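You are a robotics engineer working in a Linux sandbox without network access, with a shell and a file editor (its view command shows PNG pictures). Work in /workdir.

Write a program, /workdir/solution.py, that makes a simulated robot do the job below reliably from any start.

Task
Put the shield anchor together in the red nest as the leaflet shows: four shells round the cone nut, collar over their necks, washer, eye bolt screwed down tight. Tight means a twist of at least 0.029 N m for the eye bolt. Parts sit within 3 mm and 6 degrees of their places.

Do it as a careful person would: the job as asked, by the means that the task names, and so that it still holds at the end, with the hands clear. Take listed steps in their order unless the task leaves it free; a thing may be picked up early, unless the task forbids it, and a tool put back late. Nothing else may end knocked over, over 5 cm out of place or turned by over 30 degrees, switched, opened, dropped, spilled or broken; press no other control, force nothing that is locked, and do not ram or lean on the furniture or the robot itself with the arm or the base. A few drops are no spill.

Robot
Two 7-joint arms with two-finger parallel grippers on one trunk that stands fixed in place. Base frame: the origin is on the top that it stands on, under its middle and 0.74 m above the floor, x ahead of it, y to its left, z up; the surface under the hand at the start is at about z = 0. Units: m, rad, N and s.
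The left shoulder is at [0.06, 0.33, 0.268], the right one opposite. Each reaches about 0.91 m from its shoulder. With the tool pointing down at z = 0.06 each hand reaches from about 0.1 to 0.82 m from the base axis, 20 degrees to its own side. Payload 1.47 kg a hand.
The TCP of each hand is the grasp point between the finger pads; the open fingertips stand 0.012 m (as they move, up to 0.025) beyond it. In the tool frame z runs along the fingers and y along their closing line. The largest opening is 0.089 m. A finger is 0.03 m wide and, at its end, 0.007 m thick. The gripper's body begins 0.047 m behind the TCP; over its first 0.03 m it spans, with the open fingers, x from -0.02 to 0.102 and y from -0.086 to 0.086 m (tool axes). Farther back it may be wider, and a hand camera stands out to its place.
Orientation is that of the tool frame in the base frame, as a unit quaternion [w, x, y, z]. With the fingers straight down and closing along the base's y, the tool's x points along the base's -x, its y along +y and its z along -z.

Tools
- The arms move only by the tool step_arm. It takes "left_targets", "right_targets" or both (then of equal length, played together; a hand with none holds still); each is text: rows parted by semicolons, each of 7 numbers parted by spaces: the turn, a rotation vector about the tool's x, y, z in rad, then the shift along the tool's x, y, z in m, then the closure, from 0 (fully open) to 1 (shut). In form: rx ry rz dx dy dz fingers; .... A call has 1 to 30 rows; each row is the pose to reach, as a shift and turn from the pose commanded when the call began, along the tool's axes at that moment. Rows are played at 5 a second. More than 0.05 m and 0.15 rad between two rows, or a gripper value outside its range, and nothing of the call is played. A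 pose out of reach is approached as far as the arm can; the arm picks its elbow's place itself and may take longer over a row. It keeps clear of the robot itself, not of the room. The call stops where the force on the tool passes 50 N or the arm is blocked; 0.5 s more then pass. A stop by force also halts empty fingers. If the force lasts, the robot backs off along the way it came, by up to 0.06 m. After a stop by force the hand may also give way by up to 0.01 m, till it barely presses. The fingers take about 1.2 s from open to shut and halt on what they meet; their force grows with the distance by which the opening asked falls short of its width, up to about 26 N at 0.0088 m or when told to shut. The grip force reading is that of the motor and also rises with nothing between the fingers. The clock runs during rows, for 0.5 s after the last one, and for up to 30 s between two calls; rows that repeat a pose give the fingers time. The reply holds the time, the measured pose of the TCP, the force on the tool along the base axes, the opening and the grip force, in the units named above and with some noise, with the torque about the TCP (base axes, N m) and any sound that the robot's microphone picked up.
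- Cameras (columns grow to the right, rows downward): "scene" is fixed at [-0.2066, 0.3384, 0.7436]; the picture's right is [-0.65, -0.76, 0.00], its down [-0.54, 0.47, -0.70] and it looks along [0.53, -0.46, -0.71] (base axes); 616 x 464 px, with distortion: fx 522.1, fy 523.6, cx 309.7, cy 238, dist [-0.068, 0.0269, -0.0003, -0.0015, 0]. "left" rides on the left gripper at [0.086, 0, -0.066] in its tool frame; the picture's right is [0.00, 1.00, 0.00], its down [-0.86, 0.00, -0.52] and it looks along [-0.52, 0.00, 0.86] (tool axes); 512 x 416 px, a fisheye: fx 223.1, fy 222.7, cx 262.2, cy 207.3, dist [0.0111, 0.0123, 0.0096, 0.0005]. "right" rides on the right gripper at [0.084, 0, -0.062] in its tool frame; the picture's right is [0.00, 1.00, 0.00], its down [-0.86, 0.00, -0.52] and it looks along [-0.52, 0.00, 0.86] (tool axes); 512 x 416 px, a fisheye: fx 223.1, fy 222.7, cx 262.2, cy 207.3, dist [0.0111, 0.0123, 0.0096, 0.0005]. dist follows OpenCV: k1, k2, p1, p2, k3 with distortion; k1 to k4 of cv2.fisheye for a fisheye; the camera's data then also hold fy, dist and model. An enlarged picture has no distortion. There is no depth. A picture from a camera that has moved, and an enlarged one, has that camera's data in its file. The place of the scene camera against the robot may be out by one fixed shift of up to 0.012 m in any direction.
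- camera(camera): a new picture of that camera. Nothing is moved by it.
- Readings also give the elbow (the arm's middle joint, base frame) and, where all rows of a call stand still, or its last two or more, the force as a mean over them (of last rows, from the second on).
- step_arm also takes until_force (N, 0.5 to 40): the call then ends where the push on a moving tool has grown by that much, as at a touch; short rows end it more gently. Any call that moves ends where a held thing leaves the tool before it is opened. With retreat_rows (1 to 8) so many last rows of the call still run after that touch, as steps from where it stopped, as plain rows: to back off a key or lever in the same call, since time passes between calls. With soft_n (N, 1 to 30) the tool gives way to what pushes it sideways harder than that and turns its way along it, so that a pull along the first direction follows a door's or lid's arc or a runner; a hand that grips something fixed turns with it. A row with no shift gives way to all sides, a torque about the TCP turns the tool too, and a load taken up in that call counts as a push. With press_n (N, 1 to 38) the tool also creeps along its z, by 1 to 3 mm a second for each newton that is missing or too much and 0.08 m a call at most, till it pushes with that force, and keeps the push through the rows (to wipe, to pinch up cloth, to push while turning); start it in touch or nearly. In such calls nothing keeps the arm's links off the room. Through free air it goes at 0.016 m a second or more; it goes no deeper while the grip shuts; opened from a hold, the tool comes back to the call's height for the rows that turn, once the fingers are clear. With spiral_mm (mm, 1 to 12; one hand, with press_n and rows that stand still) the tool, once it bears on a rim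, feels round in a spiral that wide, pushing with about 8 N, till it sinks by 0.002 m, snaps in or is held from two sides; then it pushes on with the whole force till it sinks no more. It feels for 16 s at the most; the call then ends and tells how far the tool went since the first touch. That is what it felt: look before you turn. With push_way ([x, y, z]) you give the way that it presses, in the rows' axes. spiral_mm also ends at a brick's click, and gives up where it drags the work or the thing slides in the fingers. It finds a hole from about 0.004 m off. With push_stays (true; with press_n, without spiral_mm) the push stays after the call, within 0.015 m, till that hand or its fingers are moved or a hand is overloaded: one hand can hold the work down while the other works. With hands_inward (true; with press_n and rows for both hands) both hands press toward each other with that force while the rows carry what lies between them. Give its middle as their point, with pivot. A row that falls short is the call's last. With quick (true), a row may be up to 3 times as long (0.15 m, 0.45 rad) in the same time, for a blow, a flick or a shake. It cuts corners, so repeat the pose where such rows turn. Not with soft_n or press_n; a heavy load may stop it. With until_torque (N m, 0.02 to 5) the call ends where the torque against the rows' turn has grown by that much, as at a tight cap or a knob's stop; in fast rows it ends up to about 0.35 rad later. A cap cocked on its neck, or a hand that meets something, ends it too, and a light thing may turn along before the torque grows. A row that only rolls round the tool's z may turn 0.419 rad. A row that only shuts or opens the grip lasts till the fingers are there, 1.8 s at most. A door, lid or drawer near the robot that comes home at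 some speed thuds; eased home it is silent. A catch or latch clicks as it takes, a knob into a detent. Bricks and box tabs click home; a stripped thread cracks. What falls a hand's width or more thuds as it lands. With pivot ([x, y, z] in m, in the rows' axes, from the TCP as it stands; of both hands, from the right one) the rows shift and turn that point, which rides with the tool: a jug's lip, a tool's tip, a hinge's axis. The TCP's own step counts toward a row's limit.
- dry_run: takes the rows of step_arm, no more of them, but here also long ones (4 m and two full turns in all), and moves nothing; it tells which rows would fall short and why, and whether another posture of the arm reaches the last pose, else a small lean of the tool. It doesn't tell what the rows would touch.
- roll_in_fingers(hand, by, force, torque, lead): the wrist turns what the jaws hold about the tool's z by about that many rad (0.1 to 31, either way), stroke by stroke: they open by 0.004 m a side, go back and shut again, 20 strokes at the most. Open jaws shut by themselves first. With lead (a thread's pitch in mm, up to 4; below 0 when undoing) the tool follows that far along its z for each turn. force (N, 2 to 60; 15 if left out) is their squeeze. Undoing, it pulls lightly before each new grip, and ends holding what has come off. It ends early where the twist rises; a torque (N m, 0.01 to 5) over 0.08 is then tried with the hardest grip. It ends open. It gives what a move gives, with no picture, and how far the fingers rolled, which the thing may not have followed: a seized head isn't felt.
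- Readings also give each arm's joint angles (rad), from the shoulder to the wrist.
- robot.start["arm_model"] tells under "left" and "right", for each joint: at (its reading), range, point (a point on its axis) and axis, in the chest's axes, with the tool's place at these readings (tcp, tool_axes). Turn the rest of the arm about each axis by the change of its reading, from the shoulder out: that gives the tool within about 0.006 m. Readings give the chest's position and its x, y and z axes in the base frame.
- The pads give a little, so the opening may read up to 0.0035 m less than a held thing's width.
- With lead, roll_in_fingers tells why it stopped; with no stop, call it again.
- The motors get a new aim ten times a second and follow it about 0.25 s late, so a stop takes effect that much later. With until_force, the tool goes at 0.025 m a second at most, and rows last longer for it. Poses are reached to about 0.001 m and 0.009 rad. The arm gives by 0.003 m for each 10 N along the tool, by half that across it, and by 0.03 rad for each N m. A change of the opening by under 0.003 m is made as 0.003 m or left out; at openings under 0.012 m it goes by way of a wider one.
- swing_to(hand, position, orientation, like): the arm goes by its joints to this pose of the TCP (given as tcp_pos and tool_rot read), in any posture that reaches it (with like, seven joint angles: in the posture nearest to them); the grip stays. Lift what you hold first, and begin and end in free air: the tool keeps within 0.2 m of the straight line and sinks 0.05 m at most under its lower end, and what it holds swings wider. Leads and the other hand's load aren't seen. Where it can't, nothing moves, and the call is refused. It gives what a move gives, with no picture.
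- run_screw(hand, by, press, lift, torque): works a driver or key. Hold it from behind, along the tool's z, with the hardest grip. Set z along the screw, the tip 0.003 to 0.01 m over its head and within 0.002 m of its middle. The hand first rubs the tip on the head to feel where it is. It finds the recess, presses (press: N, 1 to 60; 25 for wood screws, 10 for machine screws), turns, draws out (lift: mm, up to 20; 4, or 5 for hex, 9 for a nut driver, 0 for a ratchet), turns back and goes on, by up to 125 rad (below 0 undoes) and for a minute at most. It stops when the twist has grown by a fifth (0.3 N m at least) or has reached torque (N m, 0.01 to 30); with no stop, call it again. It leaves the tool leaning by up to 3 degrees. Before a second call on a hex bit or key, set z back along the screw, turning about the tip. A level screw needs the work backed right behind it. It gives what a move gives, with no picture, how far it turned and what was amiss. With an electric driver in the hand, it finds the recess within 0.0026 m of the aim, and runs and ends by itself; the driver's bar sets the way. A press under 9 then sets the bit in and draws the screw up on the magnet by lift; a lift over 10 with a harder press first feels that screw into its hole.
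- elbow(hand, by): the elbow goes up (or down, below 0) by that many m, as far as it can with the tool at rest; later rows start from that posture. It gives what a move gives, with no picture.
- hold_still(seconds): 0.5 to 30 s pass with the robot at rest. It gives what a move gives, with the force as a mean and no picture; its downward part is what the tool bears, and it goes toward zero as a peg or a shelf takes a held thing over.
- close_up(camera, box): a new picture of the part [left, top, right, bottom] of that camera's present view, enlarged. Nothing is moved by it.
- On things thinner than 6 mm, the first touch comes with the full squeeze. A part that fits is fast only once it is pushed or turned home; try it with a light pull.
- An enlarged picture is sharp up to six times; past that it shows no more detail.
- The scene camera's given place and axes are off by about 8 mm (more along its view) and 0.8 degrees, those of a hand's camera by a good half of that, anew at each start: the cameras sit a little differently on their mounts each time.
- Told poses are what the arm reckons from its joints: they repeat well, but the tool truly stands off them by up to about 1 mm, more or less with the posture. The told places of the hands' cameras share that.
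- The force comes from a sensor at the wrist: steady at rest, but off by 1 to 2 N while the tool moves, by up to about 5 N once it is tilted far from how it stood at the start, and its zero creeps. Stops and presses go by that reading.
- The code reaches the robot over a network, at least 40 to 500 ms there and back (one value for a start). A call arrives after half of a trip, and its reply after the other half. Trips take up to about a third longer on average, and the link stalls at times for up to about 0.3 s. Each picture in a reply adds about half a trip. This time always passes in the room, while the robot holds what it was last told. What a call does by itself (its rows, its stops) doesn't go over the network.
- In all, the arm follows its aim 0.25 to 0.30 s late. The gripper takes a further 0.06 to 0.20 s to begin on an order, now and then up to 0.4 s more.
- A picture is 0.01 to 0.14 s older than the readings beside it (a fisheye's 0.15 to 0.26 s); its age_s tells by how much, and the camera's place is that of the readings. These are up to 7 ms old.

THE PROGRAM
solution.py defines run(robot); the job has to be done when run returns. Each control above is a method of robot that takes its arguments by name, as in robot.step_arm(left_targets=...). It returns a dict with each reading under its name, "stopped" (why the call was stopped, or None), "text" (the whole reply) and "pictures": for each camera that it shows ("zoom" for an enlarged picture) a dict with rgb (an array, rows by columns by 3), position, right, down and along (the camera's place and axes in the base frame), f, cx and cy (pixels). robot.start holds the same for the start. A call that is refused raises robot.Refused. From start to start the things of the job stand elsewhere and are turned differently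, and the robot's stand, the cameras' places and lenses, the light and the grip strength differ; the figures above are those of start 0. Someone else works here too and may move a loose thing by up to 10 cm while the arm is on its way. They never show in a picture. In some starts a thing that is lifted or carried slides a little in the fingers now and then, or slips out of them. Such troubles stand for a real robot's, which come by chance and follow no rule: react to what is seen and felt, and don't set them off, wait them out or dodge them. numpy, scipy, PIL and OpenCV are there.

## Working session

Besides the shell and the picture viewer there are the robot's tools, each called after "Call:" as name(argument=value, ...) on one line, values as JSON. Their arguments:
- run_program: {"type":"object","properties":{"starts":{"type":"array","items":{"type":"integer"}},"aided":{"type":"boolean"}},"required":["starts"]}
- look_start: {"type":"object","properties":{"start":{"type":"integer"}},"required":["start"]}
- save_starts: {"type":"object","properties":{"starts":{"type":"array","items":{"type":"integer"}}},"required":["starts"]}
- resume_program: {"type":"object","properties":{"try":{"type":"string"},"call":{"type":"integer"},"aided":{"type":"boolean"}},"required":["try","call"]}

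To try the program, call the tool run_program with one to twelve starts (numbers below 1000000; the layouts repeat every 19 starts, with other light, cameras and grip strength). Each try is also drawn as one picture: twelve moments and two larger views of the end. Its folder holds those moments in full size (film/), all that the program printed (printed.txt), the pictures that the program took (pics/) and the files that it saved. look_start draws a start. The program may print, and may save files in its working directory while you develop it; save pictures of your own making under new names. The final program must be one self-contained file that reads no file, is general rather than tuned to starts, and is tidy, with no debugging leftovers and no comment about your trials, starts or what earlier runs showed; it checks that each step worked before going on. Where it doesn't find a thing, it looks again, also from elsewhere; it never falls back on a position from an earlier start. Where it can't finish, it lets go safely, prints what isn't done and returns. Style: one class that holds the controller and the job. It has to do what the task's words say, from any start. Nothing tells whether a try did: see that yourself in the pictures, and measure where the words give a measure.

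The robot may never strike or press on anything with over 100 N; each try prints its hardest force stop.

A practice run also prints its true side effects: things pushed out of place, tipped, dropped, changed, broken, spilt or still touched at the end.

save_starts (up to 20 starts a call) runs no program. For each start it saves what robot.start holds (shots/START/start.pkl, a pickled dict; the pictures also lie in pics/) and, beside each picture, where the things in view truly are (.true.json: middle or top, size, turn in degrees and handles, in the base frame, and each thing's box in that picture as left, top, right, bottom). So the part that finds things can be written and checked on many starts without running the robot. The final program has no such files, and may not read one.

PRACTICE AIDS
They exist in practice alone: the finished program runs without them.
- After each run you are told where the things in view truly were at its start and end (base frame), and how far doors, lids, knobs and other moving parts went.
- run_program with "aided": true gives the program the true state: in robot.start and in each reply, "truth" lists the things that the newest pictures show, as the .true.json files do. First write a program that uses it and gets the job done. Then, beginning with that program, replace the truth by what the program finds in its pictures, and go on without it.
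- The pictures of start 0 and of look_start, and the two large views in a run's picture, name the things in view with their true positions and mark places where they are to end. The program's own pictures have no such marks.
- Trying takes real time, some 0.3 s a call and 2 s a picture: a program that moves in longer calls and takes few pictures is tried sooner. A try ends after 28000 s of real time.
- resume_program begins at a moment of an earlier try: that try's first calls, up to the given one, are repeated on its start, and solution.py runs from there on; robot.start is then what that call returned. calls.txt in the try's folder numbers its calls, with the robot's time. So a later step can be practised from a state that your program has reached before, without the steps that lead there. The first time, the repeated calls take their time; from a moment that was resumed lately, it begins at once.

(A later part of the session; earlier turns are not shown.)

```bash
cd /workdir; cat src/p4_motion.py; sed -n 1,260p src/p5_job.py
```

```text
# ------------------------------------------------------------------------------ motion

def polar(hand, pose):
    """Reach, azimuth and height of the TCP from the arm's foot, and the tool's twist and tilt there."""
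    offset = pose[:2, 3] - hand.foot[:2]
    local = frame(turn=(0, 0, -heading_of(offset))) @ pose
    axis = np.cross((0, 0, -1), local[:3, 2])
    tilt = unit(axis) * np.arctan2(norm(axis), -local[2, 2])
    twist = heading_of((frame(turn=-tilt) @ local)[:, 0])
    return np.array([norm(offset), heading_of(offset), pose[2, 3], twist, *tilt[:2]])


def stretch(hand, pose):
    """How far the wrist is from a comfortable reach; under 1 is easy."""
    return ((polar(hand, backed(pose, 200))[0] - 400) / 260) ** 4


def strain(hand, pose):
    """How awkward a tool pose is for this arm, by reach, twist and tilt."""
    twist, sideways, inward = polar(hand, pose)[3:]
    return stretch(hand, pose) + (twist / 2.2) ** 6 + sideways ** 2 + (2 if inward > 0 else 1) * inward ** 2


def arm_of(model, chest):
    """The arm's joints and its tool in the base frame, at the joint angles that the model names."""
    tool = frame(1000 * np.add(model['tcp'], chest))
    tool[:3, :3] = np.transpose(model['tool_axes'])
    return Record(angles=np.array(model['at']), points=1000 * np.add(model['point'], chest),
                  axes=np.array(model['axis']), tool=tool)


def forecast(hand, poses):
    """How far out to its side the elbow goes and how nearly straight the wrist gets, as the arm
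    follows the poses with the least turn of its joints."""
    arm, angles, elbow, wrist = hand.arm, hand.joints, 0, PI
    for pose in [*poses, poses[-1]]:
        turns = frame(arm.points, arm.axes * (angles - arm.angles)[:, None]) @ frame(-arm.points)
        links = np.array(list(accumulate(turns, np.matmul)))
        points = carry(links, arm.points[:, None])[:, 0]
        axes = np.einsum('nij,nj->ni', links[:, :3, :3], arm.axes)
        forearm = points[4] + axes[4] * np.dot(points[3] - points[4], axes[4])
        elbow = max(elbow, hand.side * points[3, 1], hand.side * forearm[1])
        tool = links[-1] @ arm.tool
        slopes = np.c_[np.cross(axes, tool[:3, 3] - points), axes].T
        wanted = np.r_[(pose - tool)[:3, 3], turn_of(pose @ inverse(tool))]
        angles = angles + np.clip(np.linalg.lstsq(slopes, wanted, rcond=None)[0], -0.4, 0.4)
        wrist = min(wrist, angles[5])
    return elbow, wrist


def parked(hand):
    return downward((280, 410 * hand.side, 310), hand.side * PI / 2)


def in_rows(path, step):
    """Poses along a path, a function of the share of the way, close enough to be rows of a call."""
    poses = path(np.linspace(0, 1, 21)[:, None])
    moves = inverse(poses[:-1]) @ poses[1:]
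    count = int(20 * max(norm(moves[:, :3, 3], axis=1).max() / step, norm(turn_of(moves), axis=1).max() / 0.13)) + 1
    return list(path(np.arange(1, count + 1)[:, None] / count))


def straight(start, goal, step=40):
    move = inverse(start) @ goal
    return in_rows(lambda share: start @ frame(share * move[:3, 3], share * turn_of(move)), step)


def sweep(hand, start, goal):
    """A way round the arm's foot, on which the wrist does not pass its end stop."""
    first, last = polar(hand, start), polar(hand, goal)
    wrist = hand.side * hand.joints[6]
    first[3] = wrist + wrap(first[3] - wrist)

    def path(share):
        reach, azimuth, height, twist, sideways, inward = (first + share * (last - first)).T
        zero = 0 * reach
        return (frame(hand.foot, np.c_[zero, zero, azimuth]) @ frame(np.c_[reach, zero, height], np.c_[sideways, inward, zero])
                @ frame(turn=np.c_[zero, zero, twist]) @ frame(turn=FLIPPED))
    return in_rows(path, 42)


def helix(start, angle, pitch, step):
    """Poses that roll the tool by the angle, while it follows a thread of that pitch."""
    angles = np.linspace(0, angle, int(abs(angle) / step) + 2)[1:, None]
    return list(start @ frame(angles * (0, 0, pitch / (2 * PI)), angles * (0, 0, 1)))


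def backed(pose, distance):
    """The tool pose, drawn back along the fingers."""
    return pose @ frame((0, 0, -distance))


def apart(first, second):
    """How far two poses lie apart, with a turn counted by what it moves 100 mm from the origin."""
    move = inverse(first) @ second
    return norm(move[:3, 3]) + 100 * norm(turn_of(move))


def surface(things):
    return np.vstack([carry(item.pose, item.shape.surface) for item in things])


def clearance(bodies, poses, obstacles):
    """The least gap, up to 30 mm, between the obstacles and the bodies carried through the poses."""
    poses = np.array(poses)
    return min(distance_to(obstacles, carry(poses, surface(bodies)), 30).min(),
               distance_to(bodies, carry(inverse(poses), surface(obstacles)), 30).min())


def grip_poses(part, hold):
    """Tool poses in the part's frame for that way to hold it, each with the end that it leaves
    the hand with ('any' if no hand could take the top from it) and what speaks against it."""
    facing = {'top': (0, 0, 0), 'side': PI * unit(np.array([1, 0, 1])), 'bottom': FLIPPED}[hold.end]
    for spin, lean, shift in hold.ways:
        room = 40 * max(lean, 0) * (part.kind is BOLT)            # for a finger that leans towards the eye
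        site = frame(hold.centre + (0, 0, shift - room), (0, 0, spin)) @ frame(turn=facing)
        tip = downward((0, 0, -hold.bite), 0) @ frame(turn=(0, lean, 0))
        pose = site @ tip @ frame((8 * np.sign(lean), 0, -fingertip(hold.width)))
        awkward = hold.end == 'side' and (shift > 0 or abs(lean) > 0.5)
        end = 'any' if awkward else hold.end
        doubt = (hold.fuss + (lean < -0.5)) * lean ** 2 + 0.05 * (lean != 0) + abs(shift) / 20 + 2.5 * awkward
        yield pose, end, doubt
        if hold.end == 'side':
            yield pose @ frame(turn=(0, 0, PI)), end, doubt + 1.2


def top_grips(part):
    """A few of the tool poses for taking the part by its top."""
    return [pose for pose, _, _ in grip_poses(part, part.kind.grips[0])][::1 + 12 * part.kind.round]


def passable(part, grip, width):
    """Whether a hand that holds the part so leaves the other room to take it by the top."""
    giver = Record(shape=hand_shape(round(width)), pose=grip)
    taker = Record(shape=hand_shape(round(part.kind.grips[0].width + 15)), pose=frame())
    return any(clearance([taker], [backed(pose, 45), pose], [giver]) > 6 for pose in top_grips(part))


def plumbed(goal, width):
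    """The tool pose, set upright about the fingertips if it is nearly so."""
    if goal[2, 2] > -np.cos(0.13):
        return goal
    return backed(downward(carry(goal, (0, 0, fingertip(width))), heading_of(goal[:, 0])), fingertip(width))


def shortfall(goal, hold, obstacles):
    """By how much the fingers have to stop short of the goal, to stay off what the part lies on."""
    lifts = np.arange(0, hold.bite, 0.5)
    tips = grid((-15, 0, 15), np.outer((-1, 1), hold.width / 2 + np.array([0, 5, 11])).ravel(), [fingertip(hold.width)])
    points = carry(goal, tips - lifts[:, None, None] * (0, 0, 1))
    gaps = np.minimum(distance_to(obstacles, points, 1), points[..., 2]).min(1)
    return min(lifts[gaps > 0.3], default=hold.bite)
# ----------------------------------------------------------------------------- the job

class AnchorFitter:
    """Drives the hands, keeps track of the things and puts the anchor together.

    A step that does not come out as it should raises RuntimeError, and the job goes on
    from whatever the hands then hold and the cameras see.
    """

    def __init__(self, robot):
        self.robot = robot
        self.hands = [Record(name=name, side=side, foot=np.array([60.0, 330 * side, 0]), opening=OPEN,
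                             load=None, held_width=0, calibrated=False) for name, side in (('left', 1), ('right', -1))]
        self.hands[0].other, self.hands[1].other = self.hands[::-1]
        self.read(robot.start)
        for hand in self.hands:
            hand.arm = arm_of(robot.start['arm_model'][hand.name], robot.start['chest position'])
            hand.lens = robot.start['pictures'][hand.name]
            hand.mount = hand.told_mount = inverse(hand.pose) @ camera_pose(hand.lens)
        self.trunk = [thing('mast', MAST, frame()), thing('foot of the mast', MAST_FOOT, frame()),
                      *[thing('foot of an arm', ARM_FOOT, frame(hand.foot)) for hand in self.hands]]
        self.leaflet, self.nest = thing('leaflet', LEAFLET), thing('nest', NEST)
        self.bolt_holder, self.shell_holder = thing('bolt holder', BOLT_HOLDER), thing('shell holder', SHELL_HOLDER)
        self.fixtures = [self.leaflet, self.nest, self.bolt_holder, self.shell_holder]
        self.shells = [thing(f'shell {number}', SHELL) for number in (1, 2, 3, 4)]
        self.nut, self.collar = thing('cone nut', NUT), thing('collar', COLLAR)
        self.washer, self.bolt = thing('washer', WASHER), thing('eye bolt', BOLT)
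        self.parts = [self.nut, *self.shells, self.collar, self.washer, self.bolt]
        for part in self.parts:
            part.seated, part.spin = False, 0
        self.chosen, self.failed = [], []

    def known(self, *without):
        """The things whose places are known."""
        return [item for item in self.trunk + self.fixtures + self.parts
                if item.pose is not None and not any(item is other for other in without)]

    def stack(self):
        return [part for part in self.parts if part.seated]

    def holder(self, part):
        return next((hand for hand in self.hands if hand.load is part), None)

    # ---- moving

    def read(self, reply):
        for hand in self.hands:
            w, x, y, z = reply[f'{hand.name}_tool_rot']
            hand.pose = frame(1000 * np.array(reply[f'{hand.name}_tcp_pos']), Rotation.from_quat([x, y, z, w]).as_rotvec())
            hand.width = 1000 * reply[f'{hand.name}_gripper_width']
            hand.shape = hand_shape(round(hand.width))
            hand.joints = np.array(reply[f'{hand.name}_joint angles'])
            hand.force, hand.torque = np.array(reply[f'{hand.name}_wrist_force']), np.array(reply[f'{hand.name}_ft_torque'])
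            if hand.load:
                hand.load.pose = hand.pose @ hand.hold

    @staticmethod
    def rows(hand, poses):
        moves = inverse(hand.pose) @ np.array(poses)
        turns = turn_of(moves)
        for before, turn in zip(turns, turns[1:]):
            if norm(turn - before) > PI:                          # past half a turn: keep counting up
                turn -= 2 * PI * unit(turn)
        table = np.c_[turns, moves[:, :3, 3] / 1000, np.full(len(moves), 1 - hand.opening / OPEN)]
        return {f'{hand.name}_targets': ';'.join(' '.join(f'{value:.5f}' for value in row) for row in table)}

    def play(self, hand, poses, **options):
        """Moves the hand through the poses, and tells whether a limit in the options ended that early."""
        for first in range(0, len(poses), 20):
            reply = self.robot.step_arm(**self.rows(hand, poses[first:first + 20]), **options)
            self.read(reply)
            for each in self.hands:
                self.check_load(each)
            if reply['stopped'] and not options:
                raise RuntimeError(f'the {hand.name} arm was stopped: {reply["stopped"]}')
            if reply['stopped']:
                return True
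        return False

    @staticmethod
    def check_load(hand):
        """If the fingers have closed further, the load is gone, or is a shell that has rolled up on its edge."""
        part = hand.load
        if part and hand.width < hand.held_width - PAD_GIVE:
            if part.kind is not SHELL or hand.width < 3:
                hand.load = None
                raise RuntimeError(f'the {part.name} slipped out of the {hand.name} hand')
            hand.held_width, hand.hold = hand.width, raised(turned(hand.hold, SHELL, (0, 0, PI / 2)), -5)
            part.pose = hand.pose @ hand.hold

    def set_fingers(self, hand, opening):
        if abs(hand.opening - opening) > 1:
            hand.opening = opening
            self.play(hand, [hand.pose] * 2)

    def settle(self, hand, goal, point=(0, 0, 24)):
        """Goes straight to the goal, and makes up for what this point of the tool falls short by."""
        for _ in range(3):
            if norm(carry(goal, point) - carry(hand.pose, point)) < 0.25 and apart(goal, hand.pose) < 1.5:
                break
            self.play(hand, straight(hand.pose, goal, 15) + [goal])

    def feel(self, hand, goal, step, force=4):
        """Goes straight towards the goal, and tells whether it touched something on the way."""
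        return self.play(hand, straight(hand.pose, goal, step), until_force=force)

    def bodies(self, hand, opening):
        """The hand and its load, in the tool frame."""
        if hand.load:
            return [Record(shape=hand.shape, pose=frame()), Record(shape=hand.load.shape, pose=hand.hold)]
        return [Record(shape=hand_shape(round(opening)), pose=frame())]

    def route(self, hand, goal, opening):
        """The clearest way to the goal: up, across and down."""
        bodies, obstacles = self.bodies(hand, opening), [*self.known(hand.load), hand.other]
        points, ways = surface(bodies), []
        if apart(hand.pose, goal) < 25:
            return straight(hand.pose, goal)
        for height in (125, 170, 225, 280):
            start, end = (raised(pose, max(0, height - carry(pose, points)[:, 2].min())) for pose in (hand.pose, goal))
            across = sweep(hand, start, end)
            gap = clearance(bodies, across, obstacles)
            ways.append((min(gap, 22) - height / 100, straight(hand.pose, start) + across + straight(end, goal, 30)))
            if gap >= 22:
                break
        merit, way = max(ways, key=lambda way: way[0])
        return way if merit > 2 else None

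    def head_for(self, hand, goal, opening):
        """Takes the clearest way to the goal, and tells whether the hand got there."""
        way = self.route(hand, goal, opening)
        if way is None:
            raise RuntimeError(f'there is no clear way for the {hand.name} hand')
        if apart(hand.pose, goal) > 3:
            hand.opening = hand.opening if hand.load else opening
            self.play(hand, way + [goal])
        if not hand.load:
            self.set_fingers(hand, opening)
        return apart(hand.pose, goal) < 15

    def travel(self, hand, goal, opening=OPEN):
        if not self.head_for(hand, goal, opening):
            raise RuntimeError(f'the {hand.name} hand fell short of its goal')

    def park(self, *hands):
        for hand in hands:
            if not self.head_for(hand, parked(hand), OPEN) or norm(hand.joints - HOME) > 0.3:
                self.swing_home(hand)

    def swing_home(self, hand):
        """Parks a hand that is in free air, by its joints, so that the elbow ends tucked in."""
        goal = parked(hand)
        turn = np.roll(Rotation.from_matrix(goal[:3, :3]).as_quat(), 1)
        try:
            self.read(self.robot.swing_to(hand=hand.name, position=list(goal[:3, 3] / 1000),
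                                          orientation=list(turn), like=list(HOME)))
        except self.robot.Refused as refusal:
            print(f'The {hand.name} arm keeps its posture: {refusal}')

    def best(self, plans, obstacles, moving=0.2):
        """The cheapest plan whose poses are clear of the obstacles and within the arm's reach, if there is one."""
        for plan in plans:
            plan.doubts = self.doubts(plan, obstacles)
            plan.cost += moving * min(1, apart(plan.hand.pose, plan.poses[0]) / 40)
            plan.cost += sum(0.5 * max(0, 1 - apart(tried.poses[-1], plan.poses[-1]) / 60)
                             for tried in self.failed if tried.hand is plan.hand)
        refusals = 0
        while plans and refusals < 10:
            plan = min(plans, key=lambda plan: plan.cost)
            if plan.cost > 12:
                break
            doubt = next(plan.doubts, None)
            if doubt is None:
                self.chosen.append(plan)
                return plan
            plan.cost += doubt
            if doubt == np.inf:
                refusals += 1
                for other in plans:
                    if other.hand is plan.hand:
                        other.cost += 1 / max(apart(other.poses[-1], plan.poses[-1]) / 20, 0.01) ** 2
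        return None

    def choose(self, plans, obstacles):
        plan = self.best(plans, obstacles)
        if plan is None:
            raise RuntimeError('no hand has a clear way there')
        return plan

    def doubts(self, plan, obstacles):
        """The further costs of a plan, one by one, so that the slow checks are spent on good plans only."""
        hand = plan.hand
        plan.gap = clearance(self.bodies(hand, plan.opening), plan.poses, obstacles)
        yield 5 / max(plan.gap + 0.3, 0.01) - 0.15
        plan.elbow, plan.wrist = forecast(hand, sweep(hand, hand.pose, plan.poses[0]) + plan.poses)
        yield np.clip((plan.elbow - ELBOW_ROOM) / 13, 0, 3) ** 2 + np.clip((0.5 - plan.wrist) / 0.2, 0, 2) ** 2
        if getattr(plan, 'end', None) == 'side' and not passable(plan.part, plan.grip, plan.width):
            plan.end = 'any'
            yield 2.5
        yield self.rehearse(plan)

    def rehearse(self, plan):
        """What speaks against the plan after a dry run: only while it leaves a tight spot may the arm fall short."""
        way = self.route(plan.hand, plan.poses[0], plan.opening)
        if way is None:
            return np.inf
        way = way[:-1][::len(way) // 14 + 1] + [plan.poses[0], plan.poses[-1]]
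        short = re.search(r'fall short: row ([\d, ]+)', self.robot.dry_run(**self.rows(plan.hand, way))['text'])
        rows = [int(row) for row in short[1].split(',')] if short else [0]
        return 0.2 * rows[-1] if rows[-1] <= min(len(rows), len(way) // 2 - 1) else np.inf

    # ---- looking

    def look(self, hand, centre=None, radius=None, drift=0.01):
        """A list of one view from the hand's camera: all it sees, or the part round a centre if that shows."""
        if centre is None:
            picture = self.robot.camera(camera=hand.name)['pictures'][hand.name]
        else:
            camera, size = hand.pose @ hand.mount, np.array(hand.lens['rgb'].shape[1::-1])
            pixel = project(hand.lens, camera, centre)
            if norm(pixel - size / 2) > 235 or not 10 < pixel[1] < 0.8 * size[1]:
                return []
            half = hand.lens['f'] * radius / norm(centre - camera[:3, 3])
            box = np.clip(np.round([*(pixel - half), *(pixel + half)]), 0, [*size, *size])
            picture = self.robot.close_up(camera=hand.name, box=[int(side) for side in box])['pictures']['zoom']
        return [Record(image=features(picture['rgb']), lens=picture, drift=drift, fields={}, blind=False,
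                       camera=camera_pose(picture) @ inverse(hand.told_mount) @ hand.mount,
                       hands=[Record(shape=each.shape, pose=each.pose) for each in self.hands])]

    def calibrate(self, hand):
        """Finds how the camera truly sits on the hand, from where it shows the open fingers."""
        wide = self.look(hand)
        close = [view for y in (-46, 46) for view in self.look(hand, carry(hand.pose, (0, y, -5)), 30)]
        for view in wide + close:
            view.camera, view.hands = hand.told_mount, []
        fingers = Record(shape=finger_outline(), kind=Record(size=60), pose=frame(),
                         axes=frame((0, 0, -10), turn_of(hand.told_mount)), slack=np.array([3.5, 3.5, 7, 0.008, 0.008, 0.008]))
        align(fingers, wide)
        fit([fingers], wide, (2, 1.5, 1))
        fit([fingers], close, (1.5, 1, 0.6, 0.4, 0.3))
        if fingers.match > 0.75:
            hand.mount, hand.calibrated = inverse(fingers.pose) @ hand.told_mount, True

    def survey(self, wanted):
        """Finds afresh all that is loose, and looks again from elsewhere while a part is missing."""
        self.park(*self.hands)
        loose = self.fixtures + [part for part in self.parts if not part.seated]
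        for shift, height in ((0, 310), (-60, 270), (30, 340)):
            wide, near = [], [[], [], []]
            for x, y, heading in ((300, 170, -2.5), (280, 410, PI / 2), (290, 170, 0)):
                for hand in self.hands:
                    self.travel(hand, downward((x + shift, y * hand.side, height), heading * hand.side))
                    if not hand.calibrated:
                        self.calibrate(hand)
                wide += [view for hand in self.hands if hand.calibrated for view in self.look(hand, drift=0.7)]
                for fixture, views in zip(self.fixtures[1:], near):
                    if fixture.pose is not None:
                        views += self.close_ups(middle(fixture), fixture.kind.size + 35)
            while loose:
                item = loose.pop()
```

```bash
cd /workdir; sed -n 260,520p src/p5_job.py
```

```text
                item = loose.pop()
                item.pose = item.pose if item is self.nest else None
            if all(hand.calibrated for hand in self.hands) and self.find_fixtures(wide):
                self.find_in_holders()
                self.find_on_table(wide)
                self.find_aloft(near)
                if all(part.pose is not None for part in self.parts):
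                    break
        if wanted.pose is None:
            raise RuntimeError(f'the {wanted.name} is not to be seen')

    def close_ups(self, centre, radius):
        return [view for hand in self.hands for view in self.look(hand, centre, radius, 1.5)]

    def find_fixtures(self, wide):
        for item in self.fixtures:
            if item.pose is None:
                near, step = 280 if item is self.leaflet else 50, item.kind.step
                cells = grid(np.arange(near, 620, step), np.arange(-420, 460, step))
                found = search(item.kind, cells, wide, wide, self.known())
                item.pose = found.pose if found.match > 0.42 else None
            if item is self.nest and item.pose is not None:
                refine(item, self.close_ups(middle(item), 70), self.known(item))
        return self.leaflet.pose is not None and self.nest.pose is not None

    def missing(self, sort):
        return next((part for part in self.parts if part.kind is sort and part.pose is None), None)

    def find_in_holders(self):
        for holder, sort, slots in ((self.shell_holder, SHELL, SHELL_SLOTS), (self.bolt_holder, WASHER, [WASHER_PEG])):
            if holder.pose is None or not self.missing(sort):
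                continue
            views = self.close_ups(middle(holder) + (0, 0, 25), 100)
            fit([loosened(holder, 2, 0.002, 0.03, 0.2)], views, (3, 2, 1.5), self.known(holder))
            for pose in sorted(holder.pose @ slots, key=lambda pose: min(polar(hand, pose)[0] for hand in self.hands)):
                upright, askew = (loosened(thing('', sort, pose), 0.8, 0.012, 0.06, 0.05) for _ in range(2))
                prove(upright, fit([upright], views, (2.5, 1.5, 1), self.known()), self.known())
                if upright.match <= 0.5:
                    track(askew, [], views, self.known())
                if self.missing(sort) and (upright.match > 0.5 or askew.match > 0.65):
                    adopt(self.missing(sort), upright if upright.match > 0.5 else askew)

    def find_on_table(self, wide):
        """Tries each missing part on each patch of brass, and believes the best fits first."""
        fits, taken = [], set()
        for cells, height in brass_patches(wide, self.known()):
            views = self.close_ups(np.r_[cells.mean(0), height / 2], max(norm(np.ptp(cells, axis=0)), height) / 2 + 15)
            for sort in filter(self.missing, (BOLT, SHELL, NUT, WASHER, COLLAR) if views else ()):
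                item = search(sort, cells, wide, views, self.known())
                if item.match > 0.42:
                    item.cells = set(map(tuple, cells[distance_to([item], np.insert(cells, 2, 10, 1), 20) < 15]))
                    item.merit += 0.5 * len(item.cells) / len(cells)
                    fits.append(item)
        for item in sorted(fits, key=lambda item: -item.merit):
            if item.merit > 1.4 and self.missing(item.kind) and len(item.cells & taken) < len(item.cells) / 2:
                adopt(self.missing(item.kind), item)
                taken |= item.cells

    def find_aloft(self, near):
        """Looks on and against the fixtures for parts that are missing, or lie at one and match badly."""
        for part in self.parts:
            if not part.seated and (part.pose is None or part.match < 0.7):
                for fixture, views in zip(self.fixtures[1:], near):
                    if fixture.pose is None or len(views) < 2:
                        continue
                    if part.pose is None or distance_to([fixture], surface([part]), 10).min() < 10:
                        found = search_aloft(part.kind, fixture, views, self.known(part))
                        least = 0.53 if part.pose is None else part.match + 0.05
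                        if found.match > least and has_room(found, self.known(part)):
                            adopt(part, found)

    def locate(self, hand, part, slack, twins=()):
        """Measures the part, and what lies right beside it, as this hand sees them."""
        giver = self.holder(part)
        views = self.look(hand, middle(part), part.kind.size + 12)
        if part.kind is SHELL or giver:
            views += self.look(hand, top(part), 30)
        if giver:
            views += self.look(giver, middle(part), part.kind.size + 12, 2)
        beside = [loosened(item, 1.5, 0.002, 0.02, 0.3) for item in self.fixtures[1:]
                  if item.pose is not None and distance_to([item], surface([part]), 20).min() < 20]
        found = loosened(Record(**vars(part)), slack, slack / (50 if giver else 150), slack / 60, slack if giver else 0.05)
        track(found, beside, views, self.known(part, *beside))
        try_twins(found, twins, views, self.known(part))
        if found.match < 0.48:
            raise RuntimeError(f'the {part.name} is not where it was')
        part.pose = found.pose
        if giver:
            giver.hold = inverse(giver.pose) @ part.pose

    # ---- taking hold

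    def grip_plans(self, part, hands):
        """Ways to take the part: from above if it lies somewhere, by its top if a hand holds it."""
        plans, held, obstacles = [], self.holder(part), self.known(part)
        for hold in part.kind.grips[:1 if held else None]:
            for pose, end, doubt in grip_poses(part, hold):
                goal = part.pose @ pose if held else plumbed(part.pose @ pose, hold.width)
                if goal[2, 2] > -0.72 and not held:
                    continue
                short = shortfall(goal, hold, obstacles)
                if hold.bite - short < 1.5:
                    continue
                goal = backed(goal, short)
                hover = backed(goal, max(45, (145 - goal[2, 3]) / max(-goal[2, 2], 0.8)))
                poses = [hover, *straight(hover, backed(goal, 2), 16)]
                for hand in hands:
                    cost = strain(hand, goal) + doubt + 3 / (hold.bite - short) - 3 / hold.bite
                    if part.kind is SHELL and end == 'top':
                        cost += min(strain(hand, self.seat(part, spin) @ pose) for spin in self.spins(part))
                    plans += [Record(hand=hand, part=part, end=end, grip=backed(pose, short), shallow=short > 0,
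                                     width=hold.width, opening=max(12.5, hold.width + spare), poses=poses, cost=cost + extra)
                              for spare, extra in ((15, 0), (8, 0.6))]
        return plans

    def approach(self, part, hands):
        """Brings a hand over the part and looks at it from there, until the best grip stays the same."""
        giver, plan = self.holder(part), None
        twins = part.kind.twins if part.kind is not SHELL or abs(part.pose[2, 2]) < 0.7 else ()
        twins = ROLLS if giver and part.kind is SHELL else twins
        self.park(*hands)
        for _ in range(4):
            earlier, obstacles = plan, self.known(part) + [giver] * bool(giver)
            plan = self.best(self.grip_plans(part, hands), obstacles, 1 if earlier else 0.2)
            if plan is None or earlier and earlier.hand is plan.hand and apart(plan.hand.pose, plan.poses[0]) < 25:
                break
            if not giver:
                self.park(plan.hand.other)
            self.travel(plan.hand, plan.poses[0], plan.opening)
            self.locate(plan.hand, part, 3, () if earlier else twins)
        return plan

    def take(self, plan):
        """Shuts the hand on the part, and lifts it or has the other hand let go."""
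        hand, part, giver = plan.hand, plan.part, self.holder(plan.part)
        self.set_fingers(hand, plan.opening)
        self.settle(hand, plan.poses[0])
        if self.feel(hand, backed(plan.poses[-1], 10), 5) or self.feel(hand, plan.poses[-1], 2.5):
            raise RuntimeError(f'the fingers met something on the way to the {part.name}')
        self.locate(hand, part, 1.5)
        tip = (0, 0, fingertip(plan.width))
        goal = frame(carry(part.pose @ plan.grip, tip) - carry(plan.poses[-1], tip)) @ plan.poses[-1]
        self.settle(hand, backed(goal, 2))
        if self.feel(hand, backed(goal, -2 * plan.shallow), 1):
            self.settle(hand, backed(hand.pose, 0.2 + abs(fingertip(plan.width) - fingertip(plan.opening))))
        self.set_fingers(hand, 0)
        if not (3 if part.kind is SHELL else plan.width - PAD_GIVE) < hand.width < plan.width + 2.5:
            self.set_fingers(hand, plan.opening)
            raise RuntimeError(f'the fingers did not shut on the {part.name}')
        if giver:
            self.release(giver, 110)
        hand.load, hand.end, hand.held_width, hand.hold = part, plan.end, plan.width, inverse(plan.grip)
        part.seated = False
        if not giver:
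            if self.feel(hand, backed(hand.pose, 35), 5, 15):
                hand.load = None
                raise RuntimeError(f'the {part.name} is caught on something')
            self.play(hand, straight(hand.pose, plan.poses[0], 25))

    def release(self, hand, retreat):
        hand.load = None
        if not hand.opening:
            self.set_fingers(hand, max(12.5, hand.width + 8, hand.held_width + 8))
        self.play(hand, straight(hand.pose, backed(hand.pose, 12), 6) + straight(backed(hand.pose, 12), backed(hand.pose, retreat), 25))

    def drag_out(self, part):
        """Sets the shut fingertips on a part that no grip can get at, and draws it towards the open."""
        plans, obstacles, spot = [], self.known(part), middle(part) + (0, 0, 3)
        for way in SPINS[::2]:
            shifts = frame(np.outer((0, 10, 25, 40), (np.cos(way), np.sin(way), 0)))
            gaps = distance_to(obstacles, carry(shifts, surface([part]) + (0, 0, 1)), 25).min(1)
            for heading, tilt in grid(SPINS[::2], (-0.3, 0, 0.3)) if gaps.min() > gaps[0] - 1 else ():
                pose = backed(downward(spot, heading) @ frame(turn=(tilt, 0, 0)), fingertip(0))
                plans += [Record(hand=hand, opening=0, poses=[backed(pose, 120), backed(pose, 50), *shifts @ pose], shift=shifts[-1],
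                                 cost=strain(hand, pose) + tilt ** 2 + (25 - gaps[1:].mean()) / 5) for hand in self.hands]
        self.park(*self.hands)
        plan = self.choose(plans, obstacles)
        self.travel(plan.hand, plan.poses[0])
        self.locate(plan.hand, part, 3)
        hand, touch = plan.hand, frame(middle(part) - spot) @ plan.poses[2]
        self.set_fingers(hand, 0)
        self.settle(hand, backed(touch, 50))
        if self.feel(hand, backed(touch, 20), 5) or self.feel(hand, backed(touch, -2), 2):
            self.play(hand, [hand.pose] * 3 + straight(hand.pose, plan.shift @ hand.pose, 3), press_n=5)
        self.play(hand, straight(hand.pose, backed(hand.pose, 100), 20))

    def pick_up(self, part):
        """Takes the part; if only an awkward grip or none can be had, gets it into the open first."""
        for _ in range(4):
            if part.pose is None:
                self.survey(part)
            plan = self.approach(part, self.hands)
            if plan is None:
                self.drag_out(part)
            else:
                self.take(plan)
                if plan.end != 'any':
                    return
                self.put_down(plan.hand)
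            part.pose = None
        raise RuntimeError(f'the {part.name} gives no good grip')

    def hand_over(self, part):
        """One hand holds the part out level across the table, and the other takes it by the top."""
        giver, plans, tops = self.holder(part), [], top_grips(part)
        level = frame(turn=(0, -PI / 2, 0)) @ downward((0, 0, 0), PI * (giver.hold[0, 2] < -0.5))
        self.park(giver.other)
        for x, y, z, heading in grid((270, 320, 370), (-50, 10, 70, 130), (200, 250, 300), (1.45, 1.7, 1.95)):
            spot = np.array([x, y * giver.side, z])
            pose = frame(spot, (0, 0, -giver.side * heading)) @ level
            taking = min(stretch(giver.other, pose @ giver.hold @ each) for each in tops)
            over_nest = max(0, 1 - norm(spot[:2] - self.nest.pose[:2, 3]) / 100)
            plans.append(Record(hand=giver, opening=0, poses=[pose, backed(pose, 110)],
                                cost=3 * stretch(giver, pose) + taking + over_nest + z / 300))
        self.travel(giver, self.choose(plans, self.known(part)).poses[0])
        plan = self.approach(part, [giver.other])
        if plan is None:
            raise RuntimeError(f'the {giver.other.name} hand cannot get at the top of the {part.name}')
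        self.take(plan)
        self.park(giver)

    # ---- putting in

    def seat(self, part, spin):
        """The pose in which the part belongs in the nest, turned by the spin."""
        return frame(self.nest.pose[:3, 3] + (0, 0, part.kind.seat), (0, 0, heading_of(self.nest.pose[:, 0]) + spin))

    def spins(self, part):
        """The turns with which the part may go in."""
        if part.kind is SHELL:
            return [spin for spin in SPINS[::6] if not any(shell.seated and shell.spin == spin for shell in self.shells)]
        return SPINS[::6] + WIND_UP if part is self.bolt else SPINS

    def entry(self, part, spin):
        """The pose from which the part goes down: centred on whatever it has to go over or into."""
        pose = raised(self.seat(part, spin), part.kind.entry)
        under = self.shells if part is self.collar else [self.collar] if part is self.washer else [self.washer] * (part is self.bolt)
        if under:
            pose[:2, 3] = np.mean([top(item)[:2] for item in under], 0)
        return pose

    def watch(self, hand, part):
        """Puts the hand where its camera has the part's seat in view from the side."""
        plans, focus = [], np.r_[self.nest.pose[:2, 3], 60 if part is self.nut else 110]
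        for heading, distance in grid(hand.side * np.radians([60, 75, 90, 105, 120]), (215, 260)):
            pose = downward(focus + distance * np.array([np.cos(heading), np.sin(heading), 0.75]), heading)
            plans.append(Record(hand=hand, opening=OPEN, poses=[pose], cost=strain(hand, pose) + distance / 200))
        self.travel(hand, self.choose(plans, [*self.known(), hand.other]).poses[0])

    def sight(self, hand, part, axes, slack):
        """Measures the part together with the nest and what is in it, from both hands."""
        spots = [(np.r_[self.nest.pose[:2, 3], 35], 50)]
        if part.kind is not NUT:
            spots.append((np.r_[self.nest.pose[:2, 3], 125], 38))
        if part is self.bolt:
            spots.append((top(part) - (0, 0, 45), 55))
        views = [view for centre, radius in spots for view in self.look(hand, centre, radius)]
        views += self.look(hand.other, (spots[0][0] + top(part)) / 2, norm(top(part) - spots[0][0]) / 2 + 45, 1.5)
        below = [item for item in self.stack() if item is not part]
        others = self.known(part, self.nest, *below)
        for reaches, slackness in (((3, 2, 1.2), 1.5), ((1.2, 0.8, 0.6), 0.5)):
```

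```bash
cd /workdir; sed -n 520,780p src/p5_job.py
```

```text
        for reaches, slackness in (((3, 2, 1.2), 1.5), ((1.2, 0.8, 0.6), 0.5)):
            before = self.nest.pose
            views = fit([loosened(self.nest, slackness, 0.001, 0.01, 0.1)], views, reaches, self.known(self.nest))
            for item in below:
                item.pose = self.nest.pose @ inverse(before) @ item.pose
        part.axes, part.slack = axes, np.array(slack)
        beside = [loosened(item, 0.5, 0.015, 0.03, 0.3, frame(item.pose[:3, 3])) for item in below]
        track(part, [loosened(self.nest, 0.3, 0.001, 0.003), *beside], views, others)

    def put_in(self, part):
        hand, sort = self.holder(part), part.kind
        aside = frame((14 * (sort is SHELL), 0, 0))
        plans = []
        for spin in self.spins(part):
            poses = [raised(self.entry(part, spin) @ aside, 18), raised(self.seat(part, spin), sort.release)]
            poses = [pose @ inverse(hand.hold) for pose in poses]
            plans.append(Record(hand=hand, opening=0, poses=poses, spin=spin,
                                cost=strain(hand, poses[1]) - 0.25 * hand.side * poses[1][1, 0]))
        self.park(hand.other)
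        plan = self.choose(plans, self.known(part, self.nest, *self.stack()))
        part.spin = plan.spin
        self.travel(hand, plan.poses[0])
        self.watch(hand.other, part)
        for _ in range(3):
            self.sight(hand, part, hand.pose @ frame((0, 0, 15)), (2, 0.4, 2.5, 0.01, 0.06, 0.03))
            if part.match < 0.4:
                raise RuntimeError(f'the {part.name} is not to be seen in the fingers')
            hand.hold = inverse(hand.pose) @ part.pose
            tool = inverse(hand.hold)
            entry, foot = self.entry(part, plan.spin), carry(hand.hold, (0, 0, sort.shape.low[2]))
            self.settle(hand, entry @ aside @ tool, foot)
            if sort is SHELL:
                self.feel(hand, entry @ tool, 1.5, 3)
                self.settle(hand, entry @ tool, foot)
            home = raised(self.seat(part, plan.spin), sort.release - 2 * (sort is not SHELL))
            if part is self.washer:
                home[:2, 3] = entry[:2, 3]
            self.feel(hand, home @ tool, 2, 8)
            if part.pose[2, 3] - self.seat(part, 0)[2, 3] < sort.release + 2:
                break
            self.play(hand, straight(hand.pose, entry @ tool, 8) + straight(entry @ tool, raised(entry @ aside, 18) @ tool, 8))
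        else:
            raise RuntimeError(f'the {part.name} does not go in')
        self.release(hand, 45)
        self.check_seated(hand, part, 0.4)
        if not part.seated:
            raise RuntimeError(f'the {part.name} does not sit right')

    def check_seated(self, hand, part, least_match):
        seat = raised(self.seat(part, part.spin), part.kind.release * (part is self.bolt))
        part.pose = seat.copy()
        self.sight(hand, part, frame(seat[:3, 3]), (1, 1, 3, 0.015, 0.015, 0.04))
        offset = norm(middle(part) - carry(seat, part.kind.middle))
        part.seated = part.match > least_match and offset < 2.5 and part.pose[2, 2] > np.cos(0.08)

    def install(self, part):
        if part.seated:
            return
        if not self.holder(part):
            self.pick_up(part)
        if self.holder(part).end != 'top':
            self.hand_over(part)
        self.put_in(part)

    # ---- screwing

    def eye_grip(self, hand):
        """The upright grip on the eye that leaves the wrist most room to turn it clockwise."""
        centre = self.bolt.pose[:3, 3] + (0, 0, 35 + fingertip(BOLT.grips[0].width))
        azimuth = heading_of(centre - hand.foot)
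        twist = STROKE[0] - (STROKE[0] + azimuth - heading_of(self.bolt.pose[:, 0])) % PI
        return downward(centre, azimuth + twist)

    def reach_eye(self):
        """Brings the better placed hand down round the eye, open wide enough to roll past it."""
        plans = []
        self.park(*self.hands)
        for hand in self.hands:
            grip = self.eye_grip(hand)
            first = grip @ frame(turn=(0, 0, polar(hand, grip)[3] - STROKE[0]))
            poses = [backed(grip, 55), *helix(first, STROKE[0] - STROKE[1], 0, 0.3), grip]
            plans.append(Record(hand=hand, opening=WIDE, poses=poses, cost=stretch(hand, grip)))
        plan = self.choose(plans, self.known(*self.stack()))
        self.travel(plan.hand, plan.poses[0], WIDE)
        self.bolt_gap(plan.hand)
        if self.feel(plan.hand, plan.poses[-1], 5):
            raise RuntimeError('the fingers met something on the way to the eye')
        return plan.hand

    def bolt_gap(self, hand):
        """Measures how far the bolt still stands over its seat."""
        self.sight(hand, self.bolt, frame(self.bolt.pose[:3, 3]), (1, 1, 3, 0.015, 0.015, 0.05))
        if self.bolt.match < 0.4:
            raise RuntimeError('the eye bolt is not to be seen in the nest')
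        return self.bolt.pose[2, 3] - self.seat(self.bolt, 0)[2, 3]

    @staticmethod
    def roll_to(hand, twist):
        return helix(hand.pose, polar(hand, hand.pose)[3] - twist, 0, 0.4)

    def turn_eye(self, hand, angle, pitch=0, press=0):
        """Turns the eye clockwise, stroke by stroke, and tells the twist felt at the end of the last."""
        while angle > 0:
            grip = self.eye_grip(hand)
            start = polar(hand, grip)[3]
            stroke = min(angle, start - STROKE[1])
            angle -= stroke
            self.play(hand, self.roll_to(hand, start) + [grip])
            self.set_fingers(hand, 0)
            if abs(hand.width - BOLT.grips[0].width) > 2.5:
                raise RuntimeError('the fingers did not shut on the eye')
            if press:
                self.play(hand, [hand.pose] * 5 + helix(hand.pose, stroke, pitch, 0.15), press_n=press)
            else:
                self.play(hand, helix(hand.pose, stroke, pitch, 0.25))
            torque = hand.torque[2]
            self.set_fingers(hand, WIDE)
            height = max(self.bolt.pose[2, 3] - pitch * stroke / (2 * PI), self.seat(self.bolt, 0)[2, 3])
            self.bolt.pose = frame((*self.bolt.pose[:2, 3], height), (0, 0, heading_of(grip[:, 0]) - stroke))
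        return torque - hand.torque[2]

    def run_in(self, hand):
        gap = self.bolt_gap(hand)
        while gap > 0.7:
            self.turn_eye(hand, 2 * PI * min(gap + 0.5, 6.5) / PITCH, PITCH)
            gap, before = self.bolt_gap(hand), gap
            if gap > before - 0.3:
                break
        if gap > PITCH:
            raise RuntimeError('the eye bolt does not go down as it is turned')

    def tighten(self, hand):
        """The anchor turns freely in the nest, so the hand presses it down to turn against its friction."""
        twists = []
        for press in (12, 12, 12, 12, 15, 15, 18, 18):
            twists.append(self.turn_eye(hand, 0.45, press=press))
            if len(twists) >= 3 and np.median(twists[-3:]) > 2 * TIGHT:
                return
        raise RuntimeError('the eye bolt does not come tight')

    def seam_turn(self, hand):
        """Rolls the camera round the anchor, and tells how far anticlockwise of the nest's corners the seams are."""
        seams = 0
        for twist in np.array([-3, -1, 1, 3]) * PI / 4:
            self.play(hand, self.roll_to(hand, twist))
            sleeve = loosened(thing('sleeve', SLEEVE, frame(self.nest.pose[:3, 3])), 2, 0.01, 0.001, 0.1)
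            views = fit([sleeve], self.look(hand, middle(sleeve), 40), (2.5, 1.5, 0.8), [self.nest, self.bolt])
            seams += sum(seam_direction(sleeve, view) for view in views)
        if abs(seams) < 1.2:
            raise RuntimeError('the seams between the shells are not to be seen')
        return wrap(np.angle(seams) / 4 - heading_of(self.nest.pose[:, 0]) - PI / 4, PI / 2)

    def square(self, hand):
        """Turns the tight anchor on until its seams and its eye stand as the leaflet shows them."""
        for _ in range(5):
            turn = self.seam_turn(hand)
            eye = heading_of(self.bolt.pose[:, 0]) - heading_of(self.nest.pose[:, 1])
            if abs(wrap(eye - turn, PI)) > 1:
                turn += PI / 2
            if abs(turn) < 0.025:
                return
            self.turn_eye(hand, turn % PI - 0.01)
        raise RuntimeError('the anchor does not come square to the nest')

    def screw_down(self, bolt):
        hand = self.reach_eye()
        self.run_in(hand)
        self.tighten(hand)
        self.square(hand)
        if self.bolt_gap(hand) > PITCH:
            raise RuntimeError(f'the {bolt.name} stands over its seat')
        self.release(hand, 60)

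    # ---- the whole job

    def put_down(self, hand):
        """Sets the hand's load down on a free spot of the table, as low as it will go."""
        plans, points = [], surface(self.bodies(hand, 0))
        for x, y, twist, lean in grid(np.arange(150, 451, 50), np.arange(-300, 301, 50), (-PI / 2, PI / 2), LEANS):
            pose = downward((x, y, 0), heading_of((x, y) - hand.foot[:2]) + twist) @ frame(turn=(0, lean, 0))
            pose = raised(pose, -carry(pose, points)[:, 2].min())
            height = carry(pose @ hand.hold, hand.load.kind.middle)[2]
            plans.append(Record(hand=hand, opening=0, poses=[raised(pose, 130), raised(pose, 60), pose],
                                cost=strain(hand, pose) + height / 12))
        self.park(hand.other)
        plan = self.choose(plans, self.known(hand.load))
        self.travel(hand, plan.poses[0])
        self.feel(hand, raised(plan.poses[-1], -3), 4)
        self.release(hand, 60)

    def draw_back(self):
        """Takes empty hands away from whatever they were at."""
        for hand in self.hands:
            if not hand.load and hand.opening < OPEN:
                self.release(hand, np.clip(260 - hand.pose[2, 3], 60, 110))

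    def recover(self, part, start_afresh):
        """Clears the hands after a trouble, and forgets where the part is unless it shows in the nest."""
        self.draw_back()
        if self.holder(part) and start_afresh:
            self.put_down(self.holder(part))
        if self.holder(part) or part.seated or self.nest.pose is None:
            return
        last_seen, part.pose = part.pose, None
        if last_seen is not None and norm(last_seen[:2, 3] - self.nest.pose[:2, 3]) < 35:
            self.park(*self.hands)
            for hand in self.hands:
                self.watch(hand, part)
            self.check_seated(self.hands[0], part, 0.6)
            if part.match <= 0.6:
                part.pose = None

    def persist(self, step, part):
        self.failed = []
        for attempt in range(11):
            self.chosen = []
            try:
                if attempt:
                    self.recover(part, attempt % 3 == 0)
                return step(part)
            except (RuntimeError, self.robot.Refused) as trouble:
                print(f'Trying again, since {trouble}.')
                self.failed += self.chosen
        raise RuntimeError(f'the {part.name} gives trouble again and again')

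    def clear_hands(self):
        self.draw_back()
        for hand in self.hands:
            if hand.load:
                self.put_down(hand)
        self.park(*self.hands)

    def run(self):
        steps = [(self.install, part, f'put in the {part.name}') for part in self.parts]
        steps.append((self.screw_down, self.bolt, 'screw the eye bolt down tight'))
        try:
            for hand in self.hands:
                self.play(hand, straight(hand.pose, raised(hand.pose, max(0, 320 - hand.pose[2, 3]))))
            for hand in self.hands:
                self.swing_home(hand)
            while steps:
                self.persist(*steps[0][:2])
                steps.pop(0)
            print('The shield anchor is together and its eye bolt is tight.')
        except (RuntimeError, self.robot.Refused) as trouble:
            print(f'Stopped, since {trouble}. Not done:', ', '.join(words for _, _, words in steps))
        try:
            self.clear_hands()
        except (RuntimeError, self.robot.Refused) as trouble:
            print(f'The hands are not clear, since {trouble}.')


def run(robot):
    AnchorFitter(robot).run()
```

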